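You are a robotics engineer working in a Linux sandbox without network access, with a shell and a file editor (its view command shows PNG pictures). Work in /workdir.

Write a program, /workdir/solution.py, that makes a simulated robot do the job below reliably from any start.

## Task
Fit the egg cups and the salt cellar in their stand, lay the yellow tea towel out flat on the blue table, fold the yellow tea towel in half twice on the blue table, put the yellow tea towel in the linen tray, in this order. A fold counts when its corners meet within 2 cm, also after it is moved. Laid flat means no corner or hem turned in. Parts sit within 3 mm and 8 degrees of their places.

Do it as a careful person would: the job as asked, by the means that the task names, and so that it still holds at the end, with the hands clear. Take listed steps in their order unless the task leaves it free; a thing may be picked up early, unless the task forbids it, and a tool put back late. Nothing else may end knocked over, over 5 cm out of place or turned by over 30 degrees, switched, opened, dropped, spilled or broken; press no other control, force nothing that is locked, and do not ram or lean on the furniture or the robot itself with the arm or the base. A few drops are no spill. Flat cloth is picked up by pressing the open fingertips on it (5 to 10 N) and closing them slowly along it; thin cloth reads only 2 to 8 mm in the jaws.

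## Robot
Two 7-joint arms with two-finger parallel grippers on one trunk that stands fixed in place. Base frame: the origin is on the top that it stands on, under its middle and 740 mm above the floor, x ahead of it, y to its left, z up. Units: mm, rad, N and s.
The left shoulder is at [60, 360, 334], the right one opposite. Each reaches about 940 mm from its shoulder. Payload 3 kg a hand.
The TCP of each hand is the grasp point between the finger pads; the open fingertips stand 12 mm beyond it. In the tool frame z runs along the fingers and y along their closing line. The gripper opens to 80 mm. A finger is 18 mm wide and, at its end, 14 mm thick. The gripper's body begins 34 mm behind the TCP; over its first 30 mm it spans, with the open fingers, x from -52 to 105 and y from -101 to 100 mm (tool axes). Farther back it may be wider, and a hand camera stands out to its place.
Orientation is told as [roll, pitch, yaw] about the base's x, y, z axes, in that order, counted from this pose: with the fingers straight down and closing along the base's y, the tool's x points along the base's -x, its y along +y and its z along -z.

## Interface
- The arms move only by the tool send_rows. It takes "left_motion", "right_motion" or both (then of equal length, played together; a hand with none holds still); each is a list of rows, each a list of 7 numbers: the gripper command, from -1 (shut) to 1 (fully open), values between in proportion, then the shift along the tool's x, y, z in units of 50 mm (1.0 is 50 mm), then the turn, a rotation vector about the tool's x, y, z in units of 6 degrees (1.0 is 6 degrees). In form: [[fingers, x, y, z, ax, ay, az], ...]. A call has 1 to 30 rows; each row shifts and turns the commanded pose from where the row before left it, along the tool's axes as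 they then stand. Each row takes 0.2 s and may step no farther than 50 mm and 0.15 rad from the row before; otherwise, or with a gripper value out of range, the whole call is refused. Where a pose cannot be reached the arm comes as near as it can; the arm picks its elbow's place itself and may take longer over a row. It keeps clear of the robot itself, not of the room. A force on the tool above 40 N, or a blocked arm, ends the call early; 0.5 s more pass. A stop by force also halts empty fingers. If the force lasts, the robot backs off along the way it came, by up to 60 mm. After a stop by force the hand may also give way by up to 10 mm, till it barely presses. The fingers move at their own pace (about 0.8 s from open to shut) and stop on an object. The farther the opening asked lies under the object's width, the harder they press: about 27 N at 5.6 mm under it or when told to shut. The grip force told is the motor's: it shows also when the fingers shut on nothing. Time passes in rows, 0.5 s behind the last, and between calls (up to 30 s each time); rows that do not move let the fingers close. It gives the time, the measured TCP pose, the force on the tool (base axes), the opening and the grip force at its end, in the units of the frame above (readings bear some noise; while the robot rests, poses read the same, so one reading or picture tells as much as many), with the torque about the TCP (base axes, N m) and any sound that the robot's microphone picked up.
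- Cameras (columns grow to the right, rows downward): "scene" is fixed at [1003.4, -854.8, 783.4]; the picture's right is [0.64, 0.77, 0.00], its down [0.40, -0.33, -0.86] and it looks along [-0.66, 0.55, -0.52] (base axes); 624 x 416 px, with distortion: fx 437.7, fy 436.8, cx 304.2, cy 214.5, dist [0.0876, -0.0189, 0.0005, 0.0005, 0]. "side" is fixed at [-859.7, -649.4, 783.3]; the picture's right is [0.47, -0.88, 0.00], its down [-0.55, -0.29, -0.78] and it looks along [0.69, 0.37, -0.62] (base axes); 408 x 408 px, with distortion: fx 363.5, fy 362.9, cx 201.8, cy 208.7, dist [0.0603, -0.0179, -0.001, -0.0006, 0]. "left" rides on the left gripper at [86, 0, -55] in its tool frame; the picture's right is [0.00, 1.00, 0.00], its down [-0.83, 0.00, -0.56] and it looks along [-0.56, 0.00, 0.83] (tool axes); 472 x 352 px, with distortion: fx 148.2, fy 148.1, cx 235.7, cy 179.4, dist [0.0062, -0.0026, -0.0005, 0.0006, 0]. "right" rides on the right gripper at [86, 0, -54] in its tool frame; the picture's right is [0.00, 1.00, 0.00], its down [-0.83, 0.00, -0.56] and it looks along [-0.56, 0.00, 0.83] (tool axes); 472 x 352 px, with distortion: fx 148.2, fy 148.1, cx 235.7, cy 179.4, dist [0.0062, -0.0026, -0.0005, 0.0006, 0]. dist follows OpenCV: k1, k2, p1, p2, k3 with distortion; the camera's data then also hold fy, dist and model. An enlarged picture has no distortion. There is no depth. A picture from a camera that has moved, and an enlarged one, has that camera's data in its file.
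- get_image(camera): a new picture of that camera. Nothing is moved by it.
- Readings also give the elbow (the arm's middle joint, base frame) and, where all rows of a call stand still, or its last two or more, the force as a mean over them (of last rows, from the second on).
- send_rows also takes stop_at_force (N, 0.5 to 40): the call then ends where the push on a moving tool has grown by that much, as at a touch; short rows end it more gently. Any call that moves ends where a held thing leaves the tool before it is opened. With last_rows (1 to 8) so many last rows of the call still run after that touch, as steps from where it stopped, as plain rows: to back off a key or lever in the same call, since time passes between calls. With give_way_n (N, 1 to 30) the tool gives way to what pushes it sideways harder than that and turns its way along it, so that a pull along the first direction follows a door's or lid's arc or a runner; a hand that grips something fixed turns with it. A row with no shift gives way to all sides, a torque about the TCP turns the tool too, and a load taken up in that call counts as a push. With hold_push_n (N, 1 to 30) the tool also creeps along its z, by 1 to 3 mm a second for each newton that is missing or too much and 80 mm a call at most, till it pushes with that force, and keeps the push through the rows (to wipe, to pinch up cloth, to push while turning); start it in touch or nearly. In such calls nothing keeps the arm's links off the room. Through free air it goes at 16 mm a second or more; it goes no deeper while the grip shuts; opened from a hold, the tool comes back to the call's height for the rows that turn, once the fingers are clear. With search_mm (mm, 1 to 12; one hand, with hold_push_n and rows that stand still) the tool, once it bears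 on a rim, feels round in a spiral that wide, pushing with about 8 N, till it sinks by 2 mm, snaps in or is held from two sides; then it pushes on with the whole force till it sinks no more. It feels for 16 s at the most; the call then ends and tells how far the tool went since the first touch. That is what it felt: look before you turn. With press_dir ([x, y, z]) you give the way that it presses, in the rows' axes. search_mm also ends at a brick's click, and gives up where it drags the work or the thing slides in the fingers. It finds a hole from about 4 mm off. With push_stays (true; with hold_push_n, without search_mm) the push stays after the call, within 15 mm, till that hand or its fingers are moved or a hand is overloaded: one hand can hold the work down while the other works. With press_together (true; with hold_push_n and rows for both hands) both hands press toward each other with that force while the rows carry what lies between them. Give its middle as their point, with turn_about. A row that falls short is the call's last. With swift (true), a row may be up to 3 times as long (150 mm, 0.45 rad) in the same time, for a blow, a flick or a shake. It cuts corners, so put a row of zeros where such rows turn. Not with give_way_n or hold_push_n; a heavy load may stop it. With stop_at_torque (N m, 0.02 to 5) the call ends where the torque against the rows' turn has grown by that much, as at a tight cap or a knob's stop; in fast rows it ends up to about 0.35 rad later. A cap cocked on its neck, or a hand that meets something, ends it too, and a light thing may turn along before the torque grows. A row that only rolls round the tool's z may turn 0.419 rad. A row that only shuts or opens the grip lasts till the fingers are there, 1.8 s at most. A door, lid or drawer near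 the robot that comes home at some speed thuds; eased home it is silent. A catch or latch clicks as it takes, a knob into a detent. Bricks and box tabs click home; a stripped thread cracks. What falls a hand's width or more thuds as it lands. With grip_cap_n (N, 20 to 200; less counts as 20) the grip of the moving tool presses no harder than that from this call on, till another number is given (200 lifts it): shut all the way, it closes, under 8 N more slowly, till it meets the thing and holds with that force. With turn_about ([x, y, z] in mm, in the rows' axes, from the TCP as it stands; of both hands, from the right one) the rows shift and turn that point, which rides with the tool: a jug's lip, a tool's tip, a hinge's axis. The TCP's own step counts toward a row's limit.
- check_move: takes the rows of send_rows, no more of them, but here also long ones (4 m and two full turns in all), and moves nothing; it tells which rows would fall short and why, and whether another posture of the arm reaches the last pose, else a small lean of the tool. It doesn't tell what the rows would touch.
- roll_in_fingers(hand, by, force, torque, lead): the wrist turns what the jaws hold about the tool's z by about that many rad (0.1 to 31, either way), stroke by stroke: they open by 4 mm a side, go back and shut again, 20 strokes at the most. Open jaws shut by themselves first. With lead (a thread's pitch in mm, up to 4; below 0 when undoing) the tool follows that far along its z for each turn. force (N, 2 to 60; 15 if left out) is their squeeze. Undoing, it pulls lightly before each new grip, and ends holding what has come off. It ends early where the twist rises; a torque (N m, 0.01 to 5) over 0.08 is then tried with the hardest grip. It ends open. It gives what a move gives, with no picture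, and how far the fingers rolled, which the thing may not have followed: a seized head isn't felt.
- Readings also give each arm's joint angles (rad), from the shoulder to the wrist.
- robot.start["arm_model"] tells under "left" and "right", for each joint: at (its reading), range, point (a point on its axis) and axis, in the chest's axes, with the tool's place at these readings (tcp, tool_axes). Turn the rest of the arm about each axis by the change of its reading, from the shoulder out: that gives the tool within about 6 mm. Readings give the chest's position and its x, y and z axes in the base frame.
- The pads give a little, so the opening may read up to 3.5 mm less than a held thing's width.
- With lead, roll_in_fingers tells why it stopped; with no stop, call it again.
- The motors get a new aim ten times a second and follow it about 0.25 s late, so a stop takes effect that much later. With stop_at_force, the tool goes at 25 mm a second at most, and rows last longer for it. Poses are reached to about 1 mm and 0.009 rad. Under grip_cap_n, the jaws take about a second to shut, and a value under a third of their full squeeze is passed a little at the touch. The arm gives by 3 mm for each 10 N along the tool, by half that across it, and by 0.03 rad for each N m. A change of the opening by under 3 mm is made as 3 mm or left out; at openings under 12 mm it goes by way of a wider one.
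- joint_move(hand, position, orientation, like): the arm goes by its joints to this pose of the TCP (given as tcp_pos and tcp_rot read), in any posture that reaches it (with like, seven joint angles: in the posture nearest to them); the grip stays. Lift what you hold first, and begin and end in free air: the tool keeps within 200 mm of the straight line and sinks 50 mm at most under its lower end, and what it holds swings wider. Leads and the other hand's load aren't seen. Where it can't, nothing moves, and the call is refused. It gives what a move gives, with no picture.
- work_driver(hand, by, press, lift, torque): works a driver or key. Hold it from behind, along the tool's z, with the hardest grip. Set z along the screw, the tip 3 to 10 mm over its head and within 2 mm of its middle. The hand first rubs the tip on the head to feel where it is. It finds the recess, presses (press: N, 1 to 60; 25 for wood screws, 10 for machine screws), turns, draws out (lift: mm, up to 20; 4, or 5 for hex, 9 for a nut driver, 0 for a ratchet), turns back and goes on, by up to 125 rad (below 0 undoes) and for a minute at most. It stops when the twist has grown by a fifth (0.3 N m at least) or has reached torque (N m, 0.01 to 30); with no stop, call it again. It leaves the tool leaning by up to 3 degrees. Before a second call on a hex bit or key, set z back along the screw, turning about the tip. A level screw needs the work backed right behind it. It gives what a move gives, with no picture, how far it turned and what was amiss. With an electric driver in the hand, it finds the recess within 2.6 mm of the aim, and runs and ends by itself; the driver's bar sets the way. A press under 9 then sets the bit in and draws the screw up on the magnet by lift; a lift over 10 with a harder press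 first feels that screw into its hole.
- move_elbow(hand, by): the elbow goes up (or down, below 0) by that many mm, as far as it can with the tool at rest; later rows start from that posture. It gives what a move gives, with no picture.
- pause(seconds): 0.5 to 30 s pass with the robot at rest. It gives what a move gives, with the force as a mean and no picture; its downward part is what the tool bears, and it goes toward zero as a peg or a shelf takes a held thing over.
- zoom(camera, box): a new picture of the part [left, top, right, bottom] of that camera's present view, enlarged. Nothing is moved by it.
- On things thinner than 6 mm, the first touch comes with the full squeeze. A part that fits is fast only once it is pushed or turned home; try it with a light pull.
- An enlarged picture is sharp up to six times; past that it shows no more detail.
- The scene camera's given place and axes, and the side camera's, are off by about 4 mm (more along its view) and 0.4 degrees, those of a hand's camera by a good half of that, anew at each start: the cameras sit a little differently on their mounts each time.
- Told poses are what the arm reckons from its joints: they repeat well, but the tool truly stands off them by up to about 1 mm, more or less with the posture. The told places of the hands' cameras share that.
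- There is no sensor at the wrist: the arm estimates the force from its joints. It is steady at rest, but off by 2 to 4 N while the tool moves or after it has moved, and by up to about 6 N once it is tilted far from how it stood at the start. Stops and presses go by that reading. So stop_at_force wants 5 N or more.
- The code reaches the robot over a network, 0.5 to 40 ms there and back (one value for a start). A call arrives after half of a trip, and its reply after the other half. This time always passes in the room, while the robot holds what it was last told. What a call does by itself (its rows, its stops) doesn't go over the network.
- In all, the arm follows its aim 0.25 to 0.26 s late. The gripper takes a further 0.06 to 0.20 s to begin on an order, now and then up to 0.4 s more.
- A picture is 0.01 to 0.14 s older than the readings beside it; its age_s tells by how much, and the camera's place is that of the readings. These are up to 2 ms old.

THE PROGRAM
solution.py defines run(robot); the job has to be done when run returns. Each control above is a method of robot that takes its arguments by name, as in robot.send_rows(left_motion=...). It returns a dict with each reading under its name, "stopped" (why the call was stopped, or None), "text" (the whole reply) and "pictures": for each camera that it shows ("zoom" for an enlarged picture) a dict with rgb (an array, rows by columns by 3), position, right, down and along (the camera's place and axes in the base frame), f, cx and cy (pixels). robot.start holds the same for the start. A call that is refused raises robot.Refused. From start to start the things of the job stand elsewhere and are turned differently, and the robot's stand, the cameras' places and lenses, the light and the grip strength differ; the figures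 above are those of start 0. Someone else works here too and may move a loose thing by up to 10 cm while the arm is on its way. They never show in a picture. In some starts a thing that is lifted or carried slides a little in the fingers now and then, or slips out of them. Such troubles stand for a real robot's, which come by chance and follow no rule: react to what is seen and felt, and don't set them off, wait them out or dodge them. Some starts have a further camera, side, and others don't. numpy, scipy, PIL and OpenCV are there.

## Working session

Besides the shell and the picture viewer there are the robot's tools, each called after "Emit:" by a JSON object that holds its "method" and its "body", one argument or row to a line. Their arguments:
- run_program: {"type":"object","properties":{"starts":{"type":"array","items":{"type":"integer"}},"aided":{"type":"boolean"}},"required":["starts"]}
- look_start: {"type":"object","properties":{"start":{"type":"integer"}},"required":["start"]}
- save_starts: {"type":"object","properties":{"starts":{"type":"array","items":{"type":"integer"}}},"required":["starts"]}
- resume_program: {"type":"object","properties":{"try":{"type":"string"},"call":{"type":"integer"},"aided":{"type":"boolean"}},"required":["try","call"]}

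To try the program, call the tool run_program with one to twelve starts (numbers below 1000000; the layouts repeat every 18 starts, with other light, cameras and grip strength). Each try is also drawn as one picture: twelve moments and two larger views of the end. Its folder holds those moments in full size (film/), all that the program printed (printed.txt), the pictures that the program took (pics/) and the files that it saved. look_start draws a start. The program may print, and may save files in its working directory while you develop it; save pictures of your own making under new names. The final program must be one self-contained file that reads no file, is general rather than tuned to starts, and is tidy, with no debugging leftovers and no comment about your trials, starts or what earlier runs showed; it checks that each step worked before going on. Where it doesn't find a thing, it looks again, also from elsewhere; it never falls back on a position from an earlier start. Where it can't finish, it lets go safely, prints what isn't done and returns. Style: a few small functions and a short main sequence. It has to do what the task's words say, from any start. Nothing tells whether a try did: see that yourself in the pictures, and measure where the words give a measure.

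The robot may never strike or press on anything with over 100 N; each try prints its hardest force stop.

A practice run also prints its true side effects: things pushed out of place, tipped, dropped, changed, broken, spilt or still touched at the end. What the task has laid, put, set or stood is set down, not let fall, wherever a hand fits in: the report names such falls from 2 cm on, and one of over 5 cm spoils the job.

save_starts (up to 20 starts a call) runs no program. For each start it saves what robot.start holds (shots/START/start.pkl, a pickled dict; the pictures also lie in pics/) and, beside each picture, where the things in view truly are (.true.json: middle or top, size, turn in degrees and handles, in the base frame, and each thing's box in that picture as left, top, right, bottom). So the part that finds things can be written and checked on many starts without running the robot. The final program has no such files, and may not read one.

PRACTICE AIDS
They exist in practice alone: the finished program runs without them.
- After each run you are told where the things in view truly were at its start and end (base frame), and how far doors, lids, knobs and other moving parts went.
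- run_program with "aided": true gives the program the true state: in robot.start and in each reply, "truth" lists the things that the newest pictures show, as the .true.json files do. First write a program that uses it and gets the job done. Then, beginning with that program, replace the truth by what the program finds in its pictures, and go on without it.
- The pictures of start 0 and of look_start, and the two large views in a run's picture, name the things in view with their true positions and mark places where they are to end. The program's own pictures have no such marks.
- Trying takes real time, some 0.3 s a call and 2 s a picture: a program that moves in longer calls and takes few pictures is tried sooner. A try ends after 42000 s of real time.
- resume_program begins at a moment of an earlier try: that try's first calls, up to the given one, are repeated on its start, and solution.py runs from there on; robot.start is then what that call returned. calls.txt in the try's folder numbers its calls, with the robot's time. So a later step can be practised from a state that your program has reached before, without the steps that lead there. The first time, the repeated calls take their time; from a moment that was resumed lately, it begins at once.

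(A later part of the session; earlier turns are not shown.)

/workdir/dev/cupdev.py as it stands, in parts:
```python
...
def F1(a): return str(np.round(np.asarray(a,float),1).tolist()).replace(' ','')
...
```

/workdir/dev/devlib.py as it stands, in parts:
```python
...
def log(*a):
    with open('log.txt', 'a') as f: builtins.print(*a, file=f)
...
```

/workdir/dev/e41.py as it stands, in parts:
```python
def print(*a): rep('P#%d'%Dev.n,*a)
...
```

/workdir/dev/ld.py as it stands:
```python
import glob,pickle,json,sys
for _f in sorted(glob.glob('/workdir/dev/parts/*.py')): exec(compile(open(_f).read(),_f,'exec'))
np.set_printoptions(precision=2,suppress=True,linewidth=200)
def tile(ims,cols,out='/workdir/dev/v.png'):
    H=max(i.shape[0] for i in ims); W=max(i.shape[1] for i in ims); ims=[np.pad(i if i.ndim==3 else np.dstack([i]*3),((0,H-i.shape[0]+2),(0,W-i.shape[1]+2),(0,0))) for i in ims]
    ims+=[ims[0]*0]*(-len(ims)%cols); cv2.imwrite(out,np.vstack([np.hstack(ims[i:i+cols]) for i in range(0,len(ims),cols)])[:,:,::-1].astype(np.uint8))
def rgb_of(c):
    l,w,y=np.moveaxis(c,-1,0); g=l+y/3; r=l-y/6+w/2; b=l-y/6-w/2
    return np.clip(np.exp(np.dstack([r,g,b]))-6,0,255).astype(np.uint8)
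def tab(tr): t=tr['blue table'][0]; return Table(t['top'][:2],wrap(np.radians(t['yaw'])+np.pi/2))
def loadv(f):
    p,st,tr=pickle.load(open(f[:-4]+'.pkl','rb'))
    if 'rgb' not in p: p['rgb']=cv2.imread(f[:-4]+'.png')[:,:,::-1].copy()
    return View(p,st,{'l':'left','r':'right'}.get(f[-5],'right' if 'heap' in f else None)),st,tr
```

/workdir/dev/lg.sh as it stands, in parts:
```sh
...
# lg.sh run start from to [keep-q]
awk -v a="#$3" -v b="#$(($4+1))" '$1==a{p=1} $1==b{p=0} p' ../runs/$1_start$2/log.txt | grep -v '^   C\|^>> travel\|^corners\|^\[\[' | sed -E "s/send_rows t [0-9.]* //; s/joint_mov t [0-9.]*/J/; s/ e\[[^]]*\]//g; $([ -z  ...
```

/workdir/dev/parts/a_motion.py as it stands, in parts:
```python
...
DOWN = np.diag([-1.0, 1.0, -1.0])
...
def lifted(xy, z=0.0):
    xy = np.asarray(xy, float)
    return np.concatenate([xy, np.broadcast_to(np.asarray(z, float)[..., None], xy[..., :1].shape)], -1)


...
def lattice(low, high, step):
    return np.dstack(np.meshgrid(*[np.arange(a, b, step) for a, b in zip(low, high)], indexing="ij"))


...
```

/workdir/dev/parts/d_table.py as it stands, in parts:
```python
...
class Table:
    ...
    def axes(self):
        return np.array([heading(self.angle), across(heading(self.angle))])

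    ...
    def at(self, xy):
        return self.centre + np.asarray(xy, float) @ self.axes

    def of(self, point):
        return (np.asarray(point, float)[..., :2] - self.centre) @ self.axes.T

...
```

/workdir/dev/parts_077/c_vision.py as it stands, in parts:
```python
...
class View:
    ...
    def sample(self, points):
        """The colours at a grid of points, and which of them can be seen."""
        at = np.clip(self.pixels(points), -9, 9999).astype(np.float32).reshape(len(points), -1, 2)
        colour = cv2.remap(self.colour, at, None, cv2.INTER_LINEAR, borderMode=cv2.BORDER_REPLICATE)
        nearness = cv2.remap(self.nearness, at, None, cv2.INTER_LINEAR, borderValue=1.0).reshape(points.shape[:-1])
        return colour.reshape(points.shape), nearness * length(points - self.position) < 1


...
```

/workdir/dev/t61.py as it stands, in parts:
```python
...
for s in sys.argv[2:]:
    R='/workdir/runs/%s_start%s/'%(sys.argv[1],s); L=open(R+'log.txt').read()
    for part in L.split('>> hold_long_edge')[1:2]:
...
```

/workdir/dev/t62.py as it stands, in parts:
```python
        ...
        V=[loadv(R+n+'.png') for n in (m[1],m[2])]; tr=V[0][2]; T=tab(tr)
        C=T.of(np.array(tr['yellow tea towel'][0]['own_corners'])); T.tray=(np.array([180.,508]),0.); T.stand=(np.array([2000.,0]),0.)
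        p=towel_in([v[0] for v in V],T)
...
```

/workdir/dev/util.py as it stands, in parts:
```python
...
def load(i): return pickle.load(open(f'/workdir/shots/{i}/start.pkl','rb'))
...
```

View /workdir/dev/v.png

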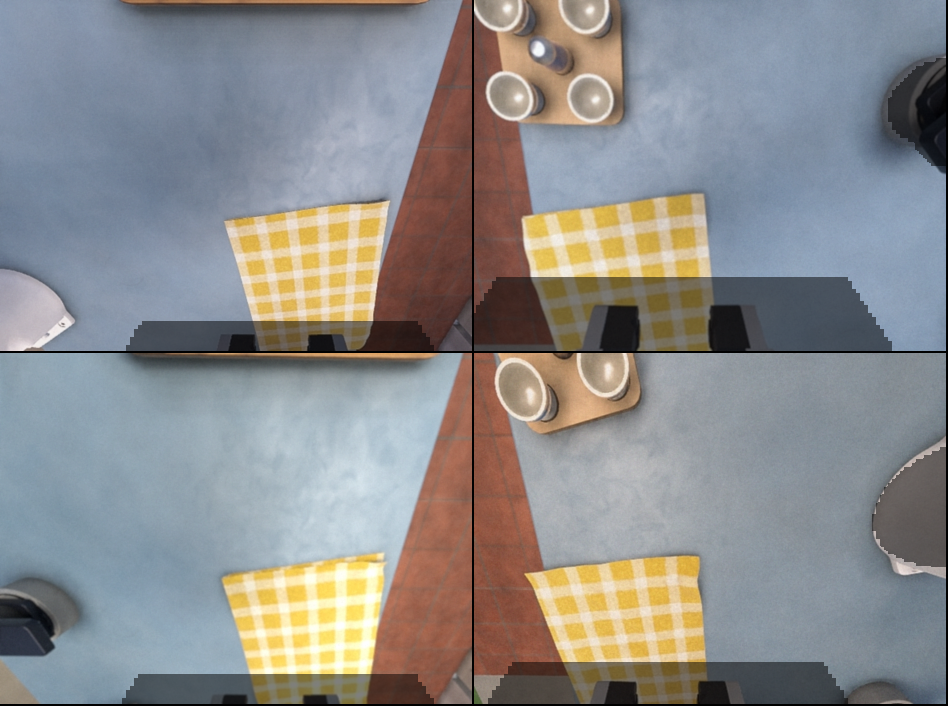

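```bash
cd /workdir/dev; cat > t64.py <<'E'
from ld import *
import re
for s in ('195','193','196','198'):
    R='/workdir/runs/079_start%s/'%s
    L=open(R+'log.txt').read()
    for m in list(re.finditer(r'(s\d+_fold_once_l)\n#\d+ (s\d+_fold_once_r)\n',L))[:1]:
      for n in (m[1],m[2]):
        v,st,tr=loadv(R+n+'.png'); T=tab(tr); h={'l':'left','r':'right'}[n[-1]]
        ax=Rotation.from_euler("xyz", st[h + "_tcp_rot"]).as_matrix() @ DOWN
        g=lattice((240,-400),(242,500),2.); col,seen=v.sample(lifted(T.at(g),3.))
        print(s,h,'cam',(v.position-st[h+'_tcp_pos'])@ax,v.axes[2]@ax,T.of(v.position),g[seen][:,1].min(),g[seen][:,1].max(),seen.sum())
E
python3 t64.py; python3 - <<'E'
import pickle,glob,numpy as np,sys
from scipy.spatial.transform import Rotation
for f in sorted(glob.glob('/workdir/shots/*/start.pkl'),key=lambda f:int(f.split('/')[-2]))[:18]:
    st=pickle.load(open(f,'rb')); o=[]
    for h in('left','right'):
        p=st['pictures'][h]; ax=Rotation.from_euler("xyz", st[h + "_tcp_rot"]).as_matrix() @ np.diag([-1.,1,-1])
        o+=[np.round((np.array(p['position'])-st[h+'_tcp_pos'])@ax).tolist(),np.round(np.array(p['along'])@ax,2).tolist(),round(p['f']),p['rgb'].shape[:2]]
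    print(f.split('/')[-2],*o)
E
```

```text
195 left cam [ 86.16  -0.18 -54.27] [-0.56 -0.    0.83] [187.95 300.52] -54.0 400.0 228
195 right cam [ 85.56  -0.23 -54.54] [-0.56  0.    0.83] [ 191.2  -284.54] -400.0 -64.0 169
193 left cam [ 86.01  -0.64 -54.2 ] [-0.56  0.    0.83] [186.7 295.1] -58.0 394.0 227
193 right cam [ 85.48  -0.02 -54.9 ] [-0.56 -0.    0.83] [ 192.6 -300.3] -400.0 6.0 204
196 left cam [ 85.11  -0.17 -54.43] [-0.56 -0.    0.83] [190.3 301.4] -54.0 398.0 227
196 right cam [ 85.83   0.22 -54.35] [-0.56 -0.    0.83] [ 190.8 -294.5] -400.0 -4.0 199
198 left cam [ 85.77  -0.51 -54.2 ] [-0.56 -0.    0.83] [188.94 314.8 ] -38.0 412.0 226
198 right cam [ 85.21  -0.2  -54.82] [-0.56 -0.    0.83] [ 187.31 -273.86] -386.0 -26.0 181
0 [85.0, -0.0, -54.0] [-0.56, -0.0, 0.83] 148 (352, 472) [85.0, -0.0, -54.0] [-0.56, -0.0, 0.83] 148 (352, 472)
1 [86.0, 0.0, -54.0] [-0.56, -0.0, 0.83] 148 (352, 472) [86.0, -0.0, -55.0] [-0.56, -0.0, 0.83] 148 (352, 472)
2 [85.0, -0.0, -54.0] [-0.56, -0.0, 0.83] 148 (352, 472) [85.0, -0.0, -55.0] [-0.56, -0.0, 0.83] 148 (352, 472)
3 [86.0, -0.0, -54.0] [-0.56, -0.0, 0.83] 148 (352, 472) [86.0, -0.0, -54.0] [-0.56, -0.0, 0.83] 148 (352, 472)
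4 [86.0, 0.0, -54.0] [-0.56, 0.0, 0.83] 148 (352, 472) [86.0, 0.0, -55.0] [-0.56, 0.0, 0.83] 148 (352, 472)
5 [85.0, -0.0, -54.0] [-0.56, 0.0, 0.83] 148 (352, 472) [86.0, -0.0, -55.0] [-0.56, 0.0, 0.83] 148 (352, 472)
6 [85.0, -0.0, -54.0] [-0.56, 0.0, 0.83] 148 (352, 472) [85.0, 0.0, -55.0] [-0.56, -0.0, 0.83] 148 (352, 472)
7 [86.0, -0.0, -54.0] [-0.56, -0.0, 0.83] 148 (352, 472) [86.0, 0.0, -55.0] [-0.56, -0.0, 0.83] 148 (352, 472)
8 [85.0, 1.0, -54.0] [-0.56, 0.0, 0.83] 148 (352, 472) [86.0, -0.0, -55.0] [-0.56, 0.0, 0.83] 148 (352, 472)
9 [85.0, -0.0, -54.0] [-0.56, 0.0, 0.83] 148 (352, 472) [85.0, -0.0, -55.0] [-0.56, 0.0, 0.83] 148 (352, 472)
10 [86.0, -0.0, -54.0] [-0.56, 0.0, 0.83] 148 (352, 472) [86.0, 0.0, -55.0] [-0.56, 0.0, 0.83] 148 (352, 472)
11 [85.0, -1.0, -54.0] [-0.56, 0.0, 0.83] 148 (352, 472) [85.0, -0.0, -54.0] [-0.56, 0.0, 0.83] 148 (352, 472)
12 [86.0, -0.0, -54.0] [-0.56, -0.0, 0.83] 148 (352, 472) [86.0, 0.0, -55.0] [-0.56, -0.0, 0.83] 148 (352, 472)
13 [86.0, 0.0, -54.0] [-0.56, -0.0, 0.83] 148 (352, 472) [86.0, 0.0, -55.0] [-0.56, -0.0, 0.83] 148 (352, 472)
14 [85.0, -0.0, -54.0] [-0.56, 0.0, 0.83] 148 (352, 472) [86.0, 0.0, -55.0] [-0.56, 0.0, 0.83] 148 (352, 472)
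15 [85.0, -0.0, -54.0] [-0.56, 0.0, 0.83] 148 (352, 472) [85.0, 0.0, -54.0] [-0.56, -0.0, 0.83] 148 (352, 472)
16 [87.0, 0.0, -54.0] [-0.56, -0.0, 0.83] 148 (352, 472) [85.0, 0.0, -54.0] [-0.56, 0.0, 0.83] 148 (352, 472)
17 [86.0, 0.0, -54.0] [-0.56, 0.0, 0.83] 148 (352, 472) [86.0, 0.0, -55.0] [-0.56, 0.0, 0.83] 148 (352, 472)
```

```bash
cd /workdir/runs; for s in 195 196; do grep -B22 'cannot be picked up' 079_start$s/rep.txt | tr '\n' '|' | cut -c1-600; echo; done; awk '/>> hold_corners/{c++} c==1' 079_start195/log.txt | grep -E '^(#|tip|REP)' | sed -E 's/ q\[[^]]*\] e\[[^]]*\]//g; s/send_rows t [0-9.]*//' | grep -E 'tip|REP|w[0-2]\.' | head -20 | cut -c1-120; sed -n 1,60p ../dev/parts/d_table.py
```

```text
survey #3 t10 True stand [-1,-6] seated 0 c2 c3 c2 c2 s5|seat #37 l p0.2 1 off 1 z34|seat #59 l p0.2 2 off 1 z34|seat #80 l p0.2 3 off 1 z34|seat #99 l p0.0 4 off 1 z34|seat #118 l p0.0 5 off 0 z43|survey #124 t162 True stand [-3,-2] seated 5|tray #138 [176,511,0]|!59 N  #153 fetch_towel|!49 N  #155 fetch_towel|pfet r2.9/26|sv#178 A0.34|e73 a137|ptip lX|e59 a102|ptip lX|e40 a95|ptip lX|e36 a101|ptip lX|P#230 Beginning again with the towel, because a corner of the towel cannot be picked up|

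sv#193 A0.29|e61 a96|ptip l3.0/23|e37 a110|ptip r3.7/19|span 508|sv#234 A0.53|e3 a101|!50 N  #243 pinch_tip|!56 N  #245 pinch_tip|ptip l2.6/25|e4 a80|ptip r2.6/18|span 580|e91 a64|ptip rX|e81 a63|ptip rX|e76 a60|ptip rX|e86 a58|ptip rX|P#333 Beginning again with the towel, because a corner of the towel cannot be picked up|

tip [372,108]
REP e73 a137
#187  l [349.3 99.6 13.9 -89.3 -1.6 -0.0] F[0,0,5] w0.0/1.6 
#188  l [349.2 99.5 14.1 -89.3 -1.7 -0.0] F[0,0,1] w0.0/0.6 
#189  l [348.9 99.8 53.6 -89.3 -1.7 -0.0] F[0,1,0] w0.0/0.1 
REP ptip lX
tip [372,32]
REP e59 a102
#200  l [350.2 50.8 15.1 -91.2 -1.3 0.1] F[-1,0,5] w1.3/0.6 
#201  l [349.4 50.7 15.6 -91.2 -1.5 0.1] F[-2,-1,2] w1.1/0.1 
#202  l [349.9 50.5 54.7 -91.2 -1.4 0.1] F[-1,0,0] w0.0/27.8 
REP ptip lX
tip [372,32]
REP e40 a95
#213  l [348.4 55.2 15.0 -91.3 -1.5 0.1] F[0,-1,7] w0.0/27.4 
#214  l [346.6 54.8 15.5 -91.2 -1.7 0.1] F[1,0,3] w0.0/27.2 
#215  l [347.2 55.2 54.1 -91.2 -1.8 0.2] F[-1,2,0] w0.0/27.3 
REP ptip lX
tip [372,32]
REP e36 a101


# ---------------------------------------------------------------- the table

TABLE_HALF = np.array([375.0, 625.0])
TRAY_HALF = np.array([162.5, 117.5])
TABLE = Box(TABLE_HALF, (-25.0, 0.0), False)
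TRAY = Box(TRAY_HALF, (12.0, 30.0), True)
STAND = Box((66.0, 66.0), (0.0, 16.0), True)


def tip_drop(p):
    """How far the fingertips stand under the TCP."""
    return 12 * np.cos(length(p[..., 4:])) + 9 * np.sin(abs(dot(p[..., 4:], heading(p[..., 3]))[..., 0]))


def strain(hand, poses):
    """By how much poses leave the arm too folded, too stretched, or with its elbow far behind the shoulder."""
    along = axes_of(poses)[..., 2]
    flange = poses[..., :3] - HAND * along - SHOULDER[hand]
    wrist = flange - WRIST * unit(flange - dot(flange, along) * along)
    span = length(wrist)
    bend = np.arccos(np.clip((span ** 2 + 327 ** 2 - 393 ** 2) / (654 * span), -1, 1))
    elbow = 327 * np.cos(np.arctan2(wrist[..., 2], length(wrist[..., :2])) + bend)
    return np.maximum(0, np.maximum(236 - span, span - 675)) + np.maximum(0, -110 - elbow)


class Table:
    """The blue table, with a frame of its own: x toward its front edge, y along it to the left."""

    def __init__(self, centre, angle):
        self.centre, self.angle = np.asarray(centre, float), angle
        self.obstacles = MAST_BALLS
        self.tray = self.stand = None
        self.eased = 0.0
        self.shunned = {h: [] for h in HANDS}

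    @property
    def axes(self):
        return np.array([heading(self.angle), across(heading(self.angle))])

    def set_front(self, left, right):
        """Moves the frame a little, so that the front edge goes through two of its points."""
        middle, way = self.at((left + right) / 2), (left - right) @ self.axes
        self.angle = angle_of(-across(way))
        self.centre = middle - np.array([TABLE_HALF[0], (left[1] + right[1]) / 2]) @ self.axes

    def at(self, xy):
        return self.centre + np.asarray(xy, float) @ self.axes

    def of(self, point):
        return (np.asarray(point, float)[..., :2] - self.centre) @ self.axes.T

    def pose(self, hand, xy, z, yaw, free=False, lean=(0.0, 0.0)):
        """A pose with no more lean, beside the given one, than the arm needs: along its heading or, if free, along the arm."""
        xy = self.at(xy)
        yaw = wrist_yaw(hand, xy, yaw + self.angle)
        leans = np.arange(-0.62 - min(z, 200) / 500, 0.36 + min(z, 400) / 450, 0.02).round(2)
        leans = np.r_[0.0, leans]
        poses = np.tile(pose(xy, z, yaw), (len(leans), 1))
```

```bash
cd /workdir/dev; cat > t65.py <<'E'
from ld import *
import re
ims=[]
for a in sys.argv[2:]:
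    s,pat=a.split(':'); R='/workdir/runs/%s_start%s/'%(sys.argv[1],s); L=open(R+'log.txt').read()
    i=L.index('REP '+pat); n=re.findall(r'(s\d+_\w+_[lr])\n',L[:i])[-1]; tip=eval(re.findall(r'tip (\[.*\])',L[:i])[-1])
    v,st,tr=loadv(R+n+'.png'); T=tab(tr); C=T.of(np.array(tr['yellow tea towel'][0]['own_corners']))
    g=lattice((-20,-230),(420,400),1.6); im=rgb_of(v.sample(lifted(T.at(g),3.))[0]).copy()
    for pts,col in((C,(255,0,0)),([tip],(0,0,255))):
        for x in pts: q=((np.array(x)-(-20,-230))/1.6).astype(int); cv2.circle(im,(int(q[1]),int(q[0])),3,col,-1)
    ims.append(im)
tile(ims,3)
E
python3 t65.py 079 '196:e91 a64' '201:e51 a62' '195:e59 a102'; grep -A12 'REP e91 a64' ../runs/079_start196/log.txt | sed -E 's/ q\[[^]]*\] e\[[^]]*\]//g' | cut -c1-120
```

```text
REP e91 a64
#284 send_rows t 418.4 r [219.8 142.9 128.2 173.9 0.3 0.0] F[0,-1,0] w49.6/0.2 
>> pinch
#285 send_rows t 419.1 r [220.3 142.8 98.6 173.9 0.3 0.0] F[1,0,-1] w49.6/0.1 
#286 send_rows t 420.2 r [220.4 142.4 39.6 173.8 0.0 -1.4] F[0,0,0] w49.6/0.1 
#287 send_rows t 421.7 r [220.5 142.0 15.0 173.8 0.0 -1.4] F[0,0,1] w49.6/0.0 
#288 send_rows t 423.0 r [220.7 142.1 14.8 173.8 0.0 -1.3] F[0,0,2] w49.6/0.1 
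#289 send_rows t 424.1 r [220.9 142.4 14.6 173.8 0.1 -1.1] F[0,-1,4] w49.6/0.1 
#290 send_rows t 432.8 r [220.5 142.9 14.0 174.0 -0.0 -1.4] F[0,0,3] w0.0/23.6 
#291 send_rows t 433.5 r [221.0 141.9 15.0 174.0 -0.2 -1.6] F[0,0,-2] w0.0/23.9 
#292 send_rows t 434.6 r [220.4 141.9 54.0 174.0 -0.2 -1.6] F[1,0,-1] w0.0/23.3 
REP ptip rX
#293 send_rows t 435.7 r [220.4 141.9 54.0 174.0 -0.2 -1.6] F[1,0,-1] w40.0/0.0 
```

View /workdir/dev/v.png

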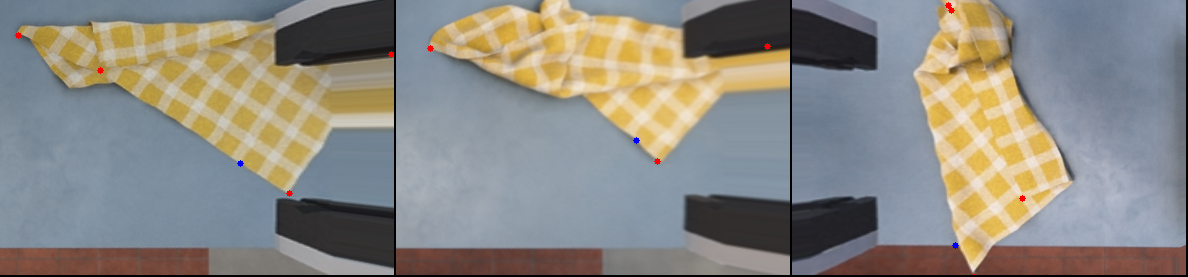

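```bash
cd /workdir/runs; grep -v '^!' 079_start199/rep.txt | head -16 | cut -c1-150; awk '/>> seat_part/{c++} c==2' 079_start199/log.txt | head -22 | cut -c1-260; grep -v '^!' 079_start194/rep.txt | head -24 | cut -c1-150
```

```text
survey #8 t24 True stand [-1,1] seated 0 c0 c1 c1 c2 s1
set_down #25 l p0.0
P#38 Looking again, because the stand is no longer where it was
survey #47 t106 True stand [0,2] seated 0 c0 c2 c1 c2 s1
set_down #74 l p0.4
P#74 Looking again, because a hand cannot get to its place
survey #81 t176 True stand [-1,2] seated 0 c1 c0 c2 c4 s1
set_down #109 l p0.4
P#109 Looking again, because a hand cannot get to its place
survey #116 t247 True stand [-1,2] seated 0 c0 c1 c2 c4 s1
set_down #141 l p0.4
P#141 Looking again, because a hand cannot get to its place
survey #149 t313 True stand [-1,0] seated 0 c1 c0 c3 c4 s1
set_down #174 l p0.4
P#174 Looking again, because a hand cannot get to its place
survey #182 t384 True stand [0,1] seated 0 c0 c2 c6 c3 s1
>> seat_part
>> refit_stand
#93 s17_refit_stand_l
refit [-2.0,-3.6] 0.8
>> round_edge
edge 17.5 [0.5,2.0] true [1.4,2.4]
#94 s18_seat_part_l
>> round_edge
edge 16.0 [-1.7,-2.0] true [4.1,3.9]
#95 send_rows t 208.5 l [192.1 -430.3 71.1 -89.9 0.1 -23.1] F[1,1,0] w43.2/36.9 q[0.81,0.64,0.6,2.18,0.04,0.21,-1.12] e[194,151,547] 
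#96 s19_seat_part_l
>> round_edge
edge 17.5 [-1.5,-1.0] true [2.9,3.4]
#97 send_rows t 209.5 l [191.2 -431.1 67.7 -89.9 0.0 -23.0] F[2,1,2] w43.2/37.0 q[0.82,0.65,0.59,2.18,0.04,0.21,-1.12] e[194,150,545]  ('left hand out of reach, approached as far as the arm can', "row 2 (row 2: the arm would meet the robot's body; short by 4.0
#98 send_rows t 211.6 l [191.9 -431.2 65.9 -89.9 0.0 -23.0] F[1,1,2] w43.2/37.2 q[0.82,0.65,0.59,2.17,0.04,0.2,-1.12] e[194,148,544] 
#99 send_rows t 212.3 l [191.9 -431.2 65.9 -89.9 0.0 -23.0] F[1,1,2] w43.2/37.3 q[0.82,0.65,0.59,2.17,0.04,0.2,-1.12] e[194,148,544]  ('left hand out of reach, approached as far as the arm can', "row 1 (row 1: the arm would meet the robot's body; short by 5.0 
#100 send_rows t 213.1 l [191.9 -431.2 65.9 -89.9 0.0 -23.0] F[1,1,2] w43.2/36.9 q[0.82,0.65,0.59,2.17,0.04,0.2,-1.12] e[194,148,544]  ('left hand out of reach, approached as far as the arm can', "row 1 (row 1: the arm would meet the robot's body; short by 5.0
#101 send_rows t 213.8 l [191.9 -431.2 65.9 -89.9 0.0 -23.0] F[1,1,2] w43.2/36.6 q[0.82,0.65,0.59,2.17,0.04,0.2,-1.12] e[194,148,544]  ('left hand out of reach, approached as far as the arm can', "row 1 (row 1: the arm would meet the robot's body; short by 5.0
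#102 send_rows t 214.5 l [191.9 -431.2 65.9 -89.9 0.0 -23.0] F[1,1,2] w43.2/37.5 q[0.82,0.65,0.59,2.17,0.04,0.2,-1.12] e[194,148,544]  ('left hand out of reach, approached as far as the arm can', "row 1 (row 1: the arm would meet the robot's body; short by 5.0
#103 send_rows t 215.2 l [191.9 -431.2 65.9 -89.9 0.0 -23.0] F[1,1,2] w43.2/36.5 q[0.82,0.65,0.59,2.17,0.04,0.2,-1.12] e[194,148,544]  ('left hand out of reach, approached as far as the arm can', "row 1 (row 1: the arm would meet the robot's body; short by 5.0
>> travel
#104 joint_mov t 218.2 l [113.3 -298.5 125.4 -179.6 -23.2 0.1] F[1,0,-2] w43.2/37.2 q[1.01,0.27,0.28,2.28,0.14,0.96,-2.73] e[127,211,617] 
survey #3 t9 True stand [-1,-7] seated 0 c6 c6 c7 c6 s6
set_down #18 l p0.0
seat #50 l p0.4 1 off 1 z34
P#59 Looking again, because the part is not in the fingers
survey #68 t118 True stand [-2,-5] seated 1 c5 c4 c5 s8
seat #91 l p0.2 2 off 1 z34
seat #110 l p0.0 3 off 2 z34
P#119 Looking again, because the part is not in the fingers
survey #126 t212 True stand [-1,-5] seated 3 c7 s8
seat #146 l p0.0 4 off 1 z34
P#179 Looking again, because the salt cellar is no longer where it was
survey #182 t285 True stand [-1,-6] seated 5
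tray #196 [173,510,0]
pfet r5.3/40
sv#232 A0.27
e2 a99
ptip l2.5/31
e4 a100
ptip r3.2/14
span 580
e4 a118
ptip r3.1/35
span 453
in
```

```bash
cd /workdir/dev; sed -n 150,261p parts/e2_parts.py
```

```text
CUP = Kind("an egg cup", cup_score, lying_cup_score, doubt=4.5, height=52.0, grip=45.0, opening=66.0,
           radius=24.0, foot=16.0, hole=17.5, lying_height=19.0, lying_rise=0.12)
SALT = Kind("the salt cellar", salt_score, lying_salt_score, doubt=7.0, height=70.0, grip=62.0, opening=52.0,
            radius=16.0, foot=12.5, hole=14.0, lying_height=14.0, lying_rise=-0.08)
STAND_TOP, HOLE_FLOOR = 16.0, 8.0
OUTLOOKS = [("right", 0.0), ("right", -0.9), ("right", 1.2), ("left", 0.0), ("left", -1.1), ("right", 0.5), ("right", -0.45)]


def round_edge(view, guess, reach, z, radius, spread, weights=None):
    """The middle of a round edge, told from its side toward the camera: by any change, or by these weights of colour."""
    grid = lattice(guess - reach, guess + reach, reach / 24)
    colour, _ = probe(view, grid, z, rings((radius - 0.5, radius + 0.5), 0, np.pi + np.linspace(-spread, spread, 25)))
    change = np.subtract(*np.split(colour, 2, axis=-2))
    scores = np.tanh((length(change[..., :2]) if weights is None else change @ weights) / 0.15).mean(-1)
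    return grid.reshape(-1, 2)[ndimage.gaussian_filter(scores, 1).argmax()]


def square(xy, reach, z):
    return lifted(xy + QUARTERS * reach, z)


def holes_of(stand, kind):
    centre, angle = stand
    return centre + turned(QUARTERS * 40 if kind is CUP else np.zeros((1, 2)), angle)


def nearest(points, xy):
    return points[np.argmin(length(points - xy))]


class Part:
    """A part that stands on a floor of some height or, with a lie, has fallen over."""

    def __init__(self, kind, xy, floor=0.0, lie=None):
        self.kind, self.xy, self.floor, self.lie = kind, xy, floor, lie

    def along(self, z):
        """The point of its axis that far from its foot."""
        if self.lie is None:
            return lifted(self.xy, self.floor + z)
        return self.lie[:3] + (z - self.kind.height / 2) * axis_of(self.lie)

    def balls(self):
        radius = self.kind.radius
        return np.array([(*self.along(z), radius) for z in (radius, self.kind.height + 3 - radius)])


class Setting:
    """The stand and the parts that sit in it, stand elsewhere or have fallen over, as far as the views show them."""

    def __init__(self, table, views, salt_seated):
        def off_tray(points):
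            return inside(table.of(points), *table.tray, TRAY_HALF) < -20

        def add(candidates, count):
            for part in candidates:
                apart = all(length(part.xy - p.xy) > 35 + 8 * (part.lie is not None and part.kind is p.kind) for p in parts)
                if sum(p.kind is part.kind for p in parts) < count and off_tray(part.xy) and apart:
                    parts.append(part)

        *self.stand, plain = STAND.find(views, lambda g, _: (inside(table.of(g), 0, 0, TABLE_HALF) > 40) & off_tray(g))
        grid = table.at(lattice((-260, -615), (370, 200), 2.0))
        parts = [Part(SALT, self.stand[0], HOLE_FLOOR)] if salt_seated else []
        add(self.standing(CUP, views, grid), 4)
        if len(views) > 2:
            add(self.lying(CUP, views, grid[::2, ::2]), 4)
            add(self.lying(SALT, views, grid[::2, ::2]), 1)
        add(self.standing(SALT, views, grid), 1)
        self.seated = [p for p in parts if p.floor == HOLE_FLOOR]
        self.fallen = [p for p in parts if p.lie is not None]
        self.loose = [p for p in parts if p not in self.seated + self.fallen]
        self.whole = plain > 0.3 and len(parts) == 5

    def on_stand(self, points):
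        return inside(points, *self.stand, STAND.half) > 0

    def standing(self, kind, views, grid):
        for xy in kind.find(views, grid, HOLE_FLOOR * self.on_stand(grid)[..., None]):
            seated = length(holes_of(self.stand, kind) - xy).min() < kind.doubt + 4
            yield Part(kind, xy, HOLE_FLOOR if seated else STAND_TOP * self.on_stand(xy))

    def lying(self, kind, views, grid):
        return [Part(kind, lie[:2], lie=lie) for lie in kind.find_lying(views, grid, STAND_TOP * self.on_stand(grid))]

    def others(self, part=None):
        return [p for p in self.seated + self.fallen + self.loose if p is not part]

    def things(self, but=None):
        return [p.balls() for p in self.others(but)]

    def hole_for(self, part):
        """The free hole that is nearest to a part on the stand, else to the right arm's foot; or None."""
        free = [hole for hole in holes_of(self.stand, part.kind) if all(length(hole - p.xy) > 38 for p in self.others(part))]
        return nearest(np.array(free), part.xy if part.floor else SHOULDER["right"][:2]) if free else None


def survey_parts(rig, table, attempt, salt_seated):
    """Looks at the parts from more and more sides, till all are found. Only a close look tells if the salt sits well."""
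    field = [(x, y) for x in (-150 - 50 * bool(attempt), 380) for y in (-600, 150 * bool(attempt))]
    field, views = lifted(table.at(field)), []
    for k in np.roll(range(len(OUTLOOKS)), attempt // 2):
        hand, turn = OUTLOOKS[k]
        foot = table.of(SHOULDER[hand])
        way = angle_of(np.array([100.0, -200.0]) - foot) + turn
        rest(rig, table, OTHER[hand])
        if hover(rig, table, hand, foot + 310 * heading(way), 380, way + np.pi):
            views.append(look(rig, hand, field))
            setting = Setting(table, views, salt_seated)
            if setting.whole and (not attempt or not setting.loose or len(views) > 2):
                return setting
    return Setting(table, views + fixed_views(rig, field), salt_seated)
```

```bash
cd /workdir/runs; awk '/^#15[5-9]|^#1[67][0-9]/{p=1} /^#180/{p=0} p' 079_start194/log.txt | sed -E 's/ q\[[^]]*\] e\[[^]]*\]//g; s/send_rows t [0-9.]*//' | grep -v '^>>' | cut -c1-170; grep -v '^!' 079_start192/rep.txt | head -30 | cut -c1-120 | tr '\n' '|'
```

```text
#155 joint_mov t 257.8 l [259.9 -277.3 167.9 -114.1 -0.5 -12.0] F[1,1,-1] w21.8/40.5 
#156 joint_mov t 259.6 l [238.8 -375.0 150.5 -75.3 3.0 -10.9] F[1,2,-2] w21.8/41.3 
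#158 s34_refit_stand_l
refit [-0.8,-4.0] -0.0
edge 14.0 [0.8,1.5] true [0.0,2.5]
#159 s35_seat_part_l
edge 12.5 [0.3,-0.7] true [-0.8,1.3]
#160  l [239.7 -377.7 87.3 -74.3 3.0 -11.4] F[-1,0,-1] w21.8/40.6 
#161 s36_seat_part_l
edge 14.0 [0.6,0.1] true [-0.6,2.3]
#162  l [240.4 -377.4 80.6 -74.3 3.0 -11.4] F[-2,0,-1] w21.8/40.9 
#163  l [240.6 -377.3 80.3 -74.8 3.0 -10.7] F[-2,0,-1] w21.8/40.9 stopped in row 4 (left hand): the force on the tool changed by as much as was asked; the c
#164  l [240.9 -377.9 87.5 -74.8 3.3 -11.0] F[-1,1,-3] w21.8/40.9 
#165 s37_seat_part_l
edge 14.0 [-0.5,-0.1] true [-0.1,2.5]
#166  l [241.6 -376.9 81.1 -74.8 3.3 -11.1] F[-1,0,0] w21.8/41.0 
#167  l [241.5 -377.2 80.4 -74.7 2.9 -11.3] F[-1,1,0] w21.8/40.6 stopped in row 4 (left hand): the force on the tool changed by as much as was asked; the c
#168  l [240.0 -377.7 87.4 -75.2 3.0 -10.9] F[-2,0,-3] w21.8/40.7 
#169 s38_seat_part_l
edge 14.0 [0.6,-0.2] true [-0.7,2.7]
#170  l [239.3 -377.2 80.6 -75.2 3.1 -10.9] F[-1,-1,-1] w21.8/40.5 
#171  l [240.2 -377.5 80.3 -75.1 2.7 -11.2] F[-1,1,-1] w21.8/41.6 stopped in row 3 (left hand): the force on the tool changed by as much as was asked; the c
#172  l [241.4 -377.7 88.0 -74.7 2.8 -11.2] F[-2,2,-3] w21.8/41.2 
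#173 s39_seat_part_l
edge 14.0 [-0.8,0.5] true [0.0,2.2]
#174  l [240.4 -378.5 81.2 -74.6 2.8 -11.2] F[0,1,-1] w21.8/40.9 
#175  l [241.4 -379.1 80.3 -74.7 3.1 -10.7] F[-1,2,1] w21.8/40.6 stopped in row 4 (left hand): the force on the tool changed by as much as was asked; the c
#176  l [241.4 -379.1 80.2 -74.7 3.1 -10.7] F[0,2,0] w33.9/0.2 
#177  l [236.1 -362.4 159.8 -74.7 3.2 -10.8] F[-2,0,-2] w33.9/0.1 
#178 s40_refit_stand_l
refit [-0.6,-3.4] -0.3
#179 s41_look_closely_l
REP P#179 Looking again, because the salt cellar is no longer where it was
survey #3 t9 True stand [-1,-5] seated 0 c1 c3 c1 c2 s3|set_down #18 l p0.0|P#37 Looking again, because the part is not in the fingers|survey #46 t90 True stand [-2,-2] seated 0 c1 c1 c3 s2 cL5|lie cup [143,-330] 0.90 err [-4,-2,6] h-17 rise 22/7|set_down #66 l p1.1|survey #81 t200 True stand [-1,-1] seated 0 c3 c5 c4 c6 s8|seat #114 l p0.4 1 off 1 z34|P#123 Looking again, because the part is not in the fingers|survey #139 t317 True stand [-2,-2] seated 1 c4 c3 s6 cL5|lie cup [4,-452] 0.83 err [-3,-7,-2] h-2 rise 17/7|set_down #172 l p0.4|survey #180 t420 True stand [-2,-2] seated 1 c1 c1 c1 s1|seat #200 l p0.2 2 off 1 z34|P#207 Looking again, because the part is not in the fingers|survey #215 t493 True stand [-2,-2] seated 2 c1 s1 cL6|lie cup [-12,-245] 0.87 err [-4,-2,5] h-2 rise 9/7|no move [-12,-247]|P#224 Looking again, because an egg cup is no longer where it was|survey #238 t552 True stand [2,-4] seated 2 c3 cL6 sL22|lie cup [-12,-245] 0.87 err [-4,-2,6] h-3 rise 9/7|no move [-12,-247]|lie lar [205,-40] 0.40 err [9,3,-6] h-67 rise 34/90|set_down #264 r p0.1|PARTS FAILED|tray #279 [179,511,0]|pfet r3.7/21|sv#319 A0.27|e21 a125|ptip l2.5/20|
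```

```bash
cd /workdir/dev; cat > t66.py <<'E'
import glob,re,collections
n=collections.Counter()
for f in sorted(glob.glob('../runs/0[567]*_start*/log.txt')):
    L=open(f).read()
    for part in L.split('>> seat_part')[1:]:
        m=re.search(r'REP (seat|P#).*',part)
        if not m: continue
        p=part[:m.end()]; st=len(re.findall(r'stopped in row',p)); tries=len(re.findall(r'edge 1[47]\.[05]',p))-1
        kind='salt' if 'edge 14.0' in p else 'cup'; n[kind,tries]+=1
        if 'look_closely' in p or tries>2: print(f.split('/')[2],kind,tries,re.findall(r' (\d+\.\d) -?\d+\.\d -?\d+\.\d -?\d+\.\d\] F[^\n]*stopped in row',p),m[0][:70])
print(sorted(n.items()))
E
python3 t66.py | tail -30
```

```text
057_start165 cup 4 ['60.4', '60.2', '61.1'] REP seat #91 l p0.4 3 off 0 z34
057_start165 cup 4 ['59.6', '60.9', '61.2', '60.2'] REP seat #126 l p0.4 4 off 1 z34
057_start166 cup 4 ['60.1', '60.0', '60.1', '59.6'] REP seat #106 r p0.4 4 off 1 z34
057_start167 salt 4 ['76.5', '76.4', '76.4', '75.0'] REP seat #145 l p0.2 5 off 1 z43
065_start168 cup 4 ['59.8', '59.8', '60.6', '53.3'] REP seat #56 r p0.4 2 off 1 z34
065_start169 salt 3 ['76.1', '75.5'] REP seat #110 l p0.0 5 off 0 z43
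065_start170 cup 4 ['59.6', '60.4', '60.6'] REP seat #37 r p0.2 1 off 1 z34
065_start175 cup 4 ['56.8', '56.5', '56.6', '56.7'] REP seat #88 r p0.2 3 off 1 z34
065_start177 cup 4 ['60.3', '60.4', '60.5'] REP seat #91 l p0.2 3 off 0 z34
065_start178 cup 4 ['60.2', '60.8', '60.7'] REP seat #37 r p0.4 1 off 2 z34
065_start178 cup 4 ['60.2', '60.3', '60.2', '59.5'] REP seat #68 r p0.4 2 off 0 z34
065_start178 cup 4 ['60.8', '60.5', '60.5', '60.0'] REP seat #100 r p0.4 3 off 1 z34
065_start178 cup 4 ['59.9', '60.6', '59.8', '59.6'] REP seat #133 r p0.4 4 off 1 z34
065_start179 cup 4 ['59.6', '60.8', '60.5'] REP seat #75 r p0.2 3 off 0 z34
077_start180 cup 4 ['60.2', '60.8', '60.7', '59.8'] REP seat #146 l p0.4 2 off 1 z34
077_start182 cup 4 ['59.9', '59.8', '61.0'] REP seat #33 r p0.4 1 off 0 z34
077_start182 cup 4 ['59.2', '60.7', '60.7'] REP seat #63 r p0.4 2 off 1 z34
077_start182 cup 4 ['59.9', '60.5', '60.2'] REP seat #94 r p0.0 3 off 0 z34
077_start184 salt 3 ['77.0', '76.6'] REP seat #110 r p0.2 5 off 0 z43
077_start186 cup 4 ['60.0', '59.8', '60.7'] REP seat #47 r p0.4 1 off 2 z34
077_start186 cup 4 ['59.7', '58.6', '59.9'] REP seat #165 r p0.2 4 off 1 z34
077_start188 cup 4 ['59.0', '59.7', '60.2'] REP seat #123 r p0.2 2 off 0 z34
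079_start192 cup 4 ['61.0', '60.7', '60.9', '59.2'] REP seat #114 l p0.4 1 off 1 z34
079_start194 salt 4 ['80.3', '80.4', '80.3', '80.3'] REP P#179 Looking again, because the salt cellar is no longer where it
079_start196 cup 4 ['59.8', '59.6', '59.9', '59.5'] REP seat #56 r p0.4 2 off 0 z34
079_start196 cup 4 ['58.5', '60.1', '59.6'] REP seat #107 r p0.2 4 off 1 z34
079_start198 cup 4 ['60.1', '60.8', '61.4'] REP seat #90 l p0.4 3 off 1 z34
079_start198 cup 4 ['59.2', '60.2', '60.1', '58.6'] REP seat #122 l p0.2 4 off 2 z34
079_start201 cup 4 ['59.6', '59.8', '59.8', '53.2'] REP seat #112 l p0.4 3 off 2 z34
[(('cup', 0), 5), (('cup', 1), 176), (('cup', 2), 1), (('cup', 4), 40), (('salt', 1), 43), (('salt', 2), 1), (('salt', 3), 4), (('salt', 4), 4)]
```

```bash
cd /workdir/dev; cat > t67.py <<'E'
import glob,re,sys,numpy as np
def S(a): return ' '.join('%3d'%v for v in np.round(a))
for run in sys.argv[1:]:
 for f in sorted(glob.glob('../runs/%s_start*/log.txt'%run)):
    L=open(f).read()
    for part in L.split('>> fold_again')[1:]:
        if 'REP LD' not in part.split('>> fold_once')[0]: continue
        part=part[:part.index('REP LD')]
        rows=[(m[1],np.array(eval(m[2]),float),m.start()) for m in re.finditer(r'(#.*)\n   C (.*)',part)]
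        C0=rows[0][1]; right=np.argsort(C0[:,1])[:2]; left=np.argsort(C0[:,1])[2:]
        last=lambda key:[r for r in rows if r[2]<part.index(key)][-1][1]
        F=last('REP F2'); D=last('REP DR'); E=rows[-1][1]
        i=part.index('>> hang_over_edge'); H=[r for r in rows if r[2]>i][0][1]
        t=left[np.argmax(C0[left,2])]; b=left[left!=t][0]
        o=[b,t,3-t if abs(3-t-t)>0 and (3-t) in right and 0 else None]
        pair={0:1,1:0,2:3,3:2}; order=[b,t,pair[t],pair[b]]
        print(f.split('/')[2][-12:],re.findall(r'REP grips (.*)',part))
        for n,C in(('F1',C0),('F2',F),('DR',D),('HG',H),('LD',E)):
            C=C[order]; M=C.mean(0)*[1,1,n=='HG']
            if n=='F1': print('   F1 left',S(C[1]-C[0]),'| right',S(C[2]-C[3])); continue
            C=C-M; u,w=(C[:,0],C[:,1]) if n in('F2','DR') else (-C[:,1],C[:,0])
            if n=='HG': print('   HG len',S(u),'| wid',S(-C[:,2]),'| out',S(C[:,0]),' z',int(M[2]))
            else: print('   %s len'%n,S(u),'| wid',S(w),'| z',S(C[:,2]))
E
python3 t67.py 078 079
```

```text
Traceback (most recent call last):
  File "/workdir/dev/t67.py", line 10, in <module>
    C0=rows[0][1]; right=np.argsort(C0[:,1])[:2]; left=np.argsort(C0[:,1])[2:]
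       ~~~~^^^
IndexError: list index out of range
```

```bash
cd /workdir/dev; sed -i "s/        C0=rows\[0\]\[1\]/        if not rows or 'REP DR' not in part: continue\n        C0=rows[0][1]/" t67.py; python3 t67.py 078 079
```

```text
079_start193 ['2.5 3.1', '4.7 5.0']
   F1 left   2 -10  13 | right   5  -4   8
   F2 len  -1   2   1  -2 | wid   0  -4   8  -5 | z   1   2   1   6
   DR len  -2   2   1  -2 | wid  -1  -4   9  -4 | z   1   2   1   6
   HG len   8   5  -2 -12 | wid  -6  -8  10   4 | out -12   0   0  11  z 103
   LD len   9   8  -5 -12 | wid -10  -9  11   8 | z   6  10   6   8
079_start196 ['2.6 3.0', '3.7 7.0']
   F1 left   3  -5   0 | right   6  -3   5
   F2 len  -4   0   6   0 | wid  -1  -3   4   1 | z   1   2   2   5
   DR len  -4   0   4   2 | wid  -2  -4   5   0 | z  -5  -6  -7   3
   HG len  -5   1   4   1 | wid   2   4   2  -8 | out -11   1   0   9  z 97
   LD len   0   0   2  -2 | wid  -6   2   4   0 | z   6   6   8  10
079_start197 ['2.5 3.4', '5.8 6.1']
   F1 left   1   5   2 | right   5   4   4
   F2 len   1   1   5  -7 | wid  -2   3  -2   2 | z   2   3   8  15
   DR len   0  -1   5  -4 | wid  -2   2   0   0 | z   1   2   4  14
   HG len   2   2   0  -4 | wid   4   3   1  -8 | out -31   5  10  17  z 95
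   LD len   2   2   0  -4 | wid  -7   1   4   2 | z   8   9   9  16
079_start198 ['1.9 3.3', '3.7 5.3']
   F1 left  -5  -8  15 | right   8   1   6
   F2 len   2   3   1  -7 | wid  -2  -4   2   4 | z   1   7   8  10
   DR len   0   3   0  -3 | wid  -1  -3   4   1 | z   0   4   6  10
   HG len  11   3   0 -15 | wid  -4   2   4  -2 | out -33   8   8  16  z 94
   LD len   8   2  -2  -8 | wid  -6   0   6  -1 | z   6  13  13  17
079_start200 ['1.9 3.2', '4.2 6.7']
   F1 left   1  -4   8 | right  11  -4  16
   F2 len   0   0   3  -4 | wid   0  -2   4  -2 | z   1   3   5  17
   DR len  -2  -1   1   1 | wid  -1  -2   4  -2 | z  -7  -6  -5  13
   HG len   7   4  -2 -10 | wid  -2   3   6  -8 | out -18   0   3  15  z 93
   LD len   8   2  -3  -6 | wid  -5   2   6  -3 | z   6   9  12  20
079_start208 ['2.1 2.7', '3.0 4.5']
   F1 left   0   1   8 | right   0   4   1
   F2 len  -5  -7  11   1 | wid  -1   4  -6   2 | z   2   5   4   6
   DR len  -5  -7  12   0 | wid  -2   2  -4   2 | z   1   2   4   3
   HG len  10   2 -10  -2 | wid -10 -15  21   3 | out -40   7  15  18  z 68
   LD len   6   3  -6  -4 | wid -14 -12  16  10 | z   8   9  35  30
```

```bash
cd /workdir/dev; cat resume.py e49.py build.sh; for s in 193 198 200 208; do grep -B3 'REP DR' ../runs/079_start$s/log.txt | cut -c1-100; done; tail -5 ../runs/079_start200/calls.txt
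```

```text
def variant():
    try:
        f='/workdir/dev/var.txt'; v=open(f).read().split('\n'); open(f,'w').write('\n'.join(v[1:])); rep('VAR',v[0]); return eval('dict(%s)'%v[0])
    except Exception as e: rep('novar',repr(e)); return {}
def resumed(robot):
    rig=Rig(robot); L=START%18
    T=Dev.table=Table((210,-100),0) if L in(2,4,6,8,11,13,16,17) else Table((290,134),-np.pi/4) if L in(0,5,7,15) else Table((290,205),-np.pi/4)
    P=robot.start.setdefault('pictures',{})
    for c in('scene','left','right'):
        if c not in P: P[c]=rig.call('get_image',camera=c)['pictures'][c]
    r=true_tray(T) if 'linen tray inside' in Dev.truth else TRAY_ASIDE; T.tray=(r[:2],r[2]); T.stand=true_stand(); rig.opening={h:0. if rig.state[h+'_grip_force']>5 else rig.width(h) for h in HANDS}
    return rig,T
def stack(): c=tc(); return 'G%d x%s y%s z%s'%(max(eval(gaps())),S(c[:,0]),S(c[:,1]),S(c[:,2]))
def print(*a): rep('P#%d'%Dev.n,*a)
watch('take_right_edge',lambda r,rig,*a: rep('grips',rig.width('left'),rig.width('right'),stack()))
watch('twice_folded',lambda r,rig,*a: rep('F2',stack(),S(r.corners)))
watch('draw_to_edge')
watch('towel_in_tray',lambda p,v,T: rep('intray',sizes(p),'m%d'%p.misfit(TWICE_FOLDED),S(p.points.min(0)),S(p.points.max(0))))
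@guarded
def run(robot):
    rig,T=resumed(robot); rig.camera_error=dict(left=np.array([-4.2,.1]),right=np.array([1.7,1.]))
    p=fold_once(rig,T,survey(rig,T)); rep('F1',stack(),S(p.corners))
    draw_to_edge(rig,T,fold_again(rig,T,p)); load_tray(rig,T); snap(rig,'loaded',T.tray[0],0,220); rep('LD',stack()); check_tray(rig,T); rep('END',stack())
#!/bin/bash
cd /workdir/dev; cat parts/*.py devlib.py "$@" > ../solution.py; python3 -m py_compile ../solution.py; date
#477 s70_twice_folded_l
#478 s71_twice_folded_r
REP sv#478 A0.23 [180,234,177,219] m1
REP DR G14 x[0,-3,1,-3] y[0,-10,-13,-13] z[1,1,2,6] [[136,178],[160,-1]]
#943 s134_twice_folded_l
#944 s135_twice_folded_r
REP sv#944 A0.22 [175,229,182,215] m1
REP DR G11 x[0,2,-1,-4] y[0,-2,5,2] z[0,4,6,10] [[141,185],[163,11]]
#407 s66_twice_folded_l
#408 s67_twice_folded_r
REP sv#408 A0.22 [177,223,181,213] m1
REP DR G20 x[0,1,3,3] y[0,-1,5,-1] z[-7,-6,-5,13] [[147,175],[163,-1]]
#455 s68_twice_folded_l
#456 s69_twice_folded_r
REP sv#456 A0.25 [193,249,184,227] m7
REP DR G20 x[0,-3,4,16] y[0,4,4,-2] z[1,2,3,4] [[119,175],[157,-14]]
449 743.0 s joint_move
450 743.0 s zoom
451 744.0 s joint_move
452 744.0 s zoom
453 744.1 s zoom
```

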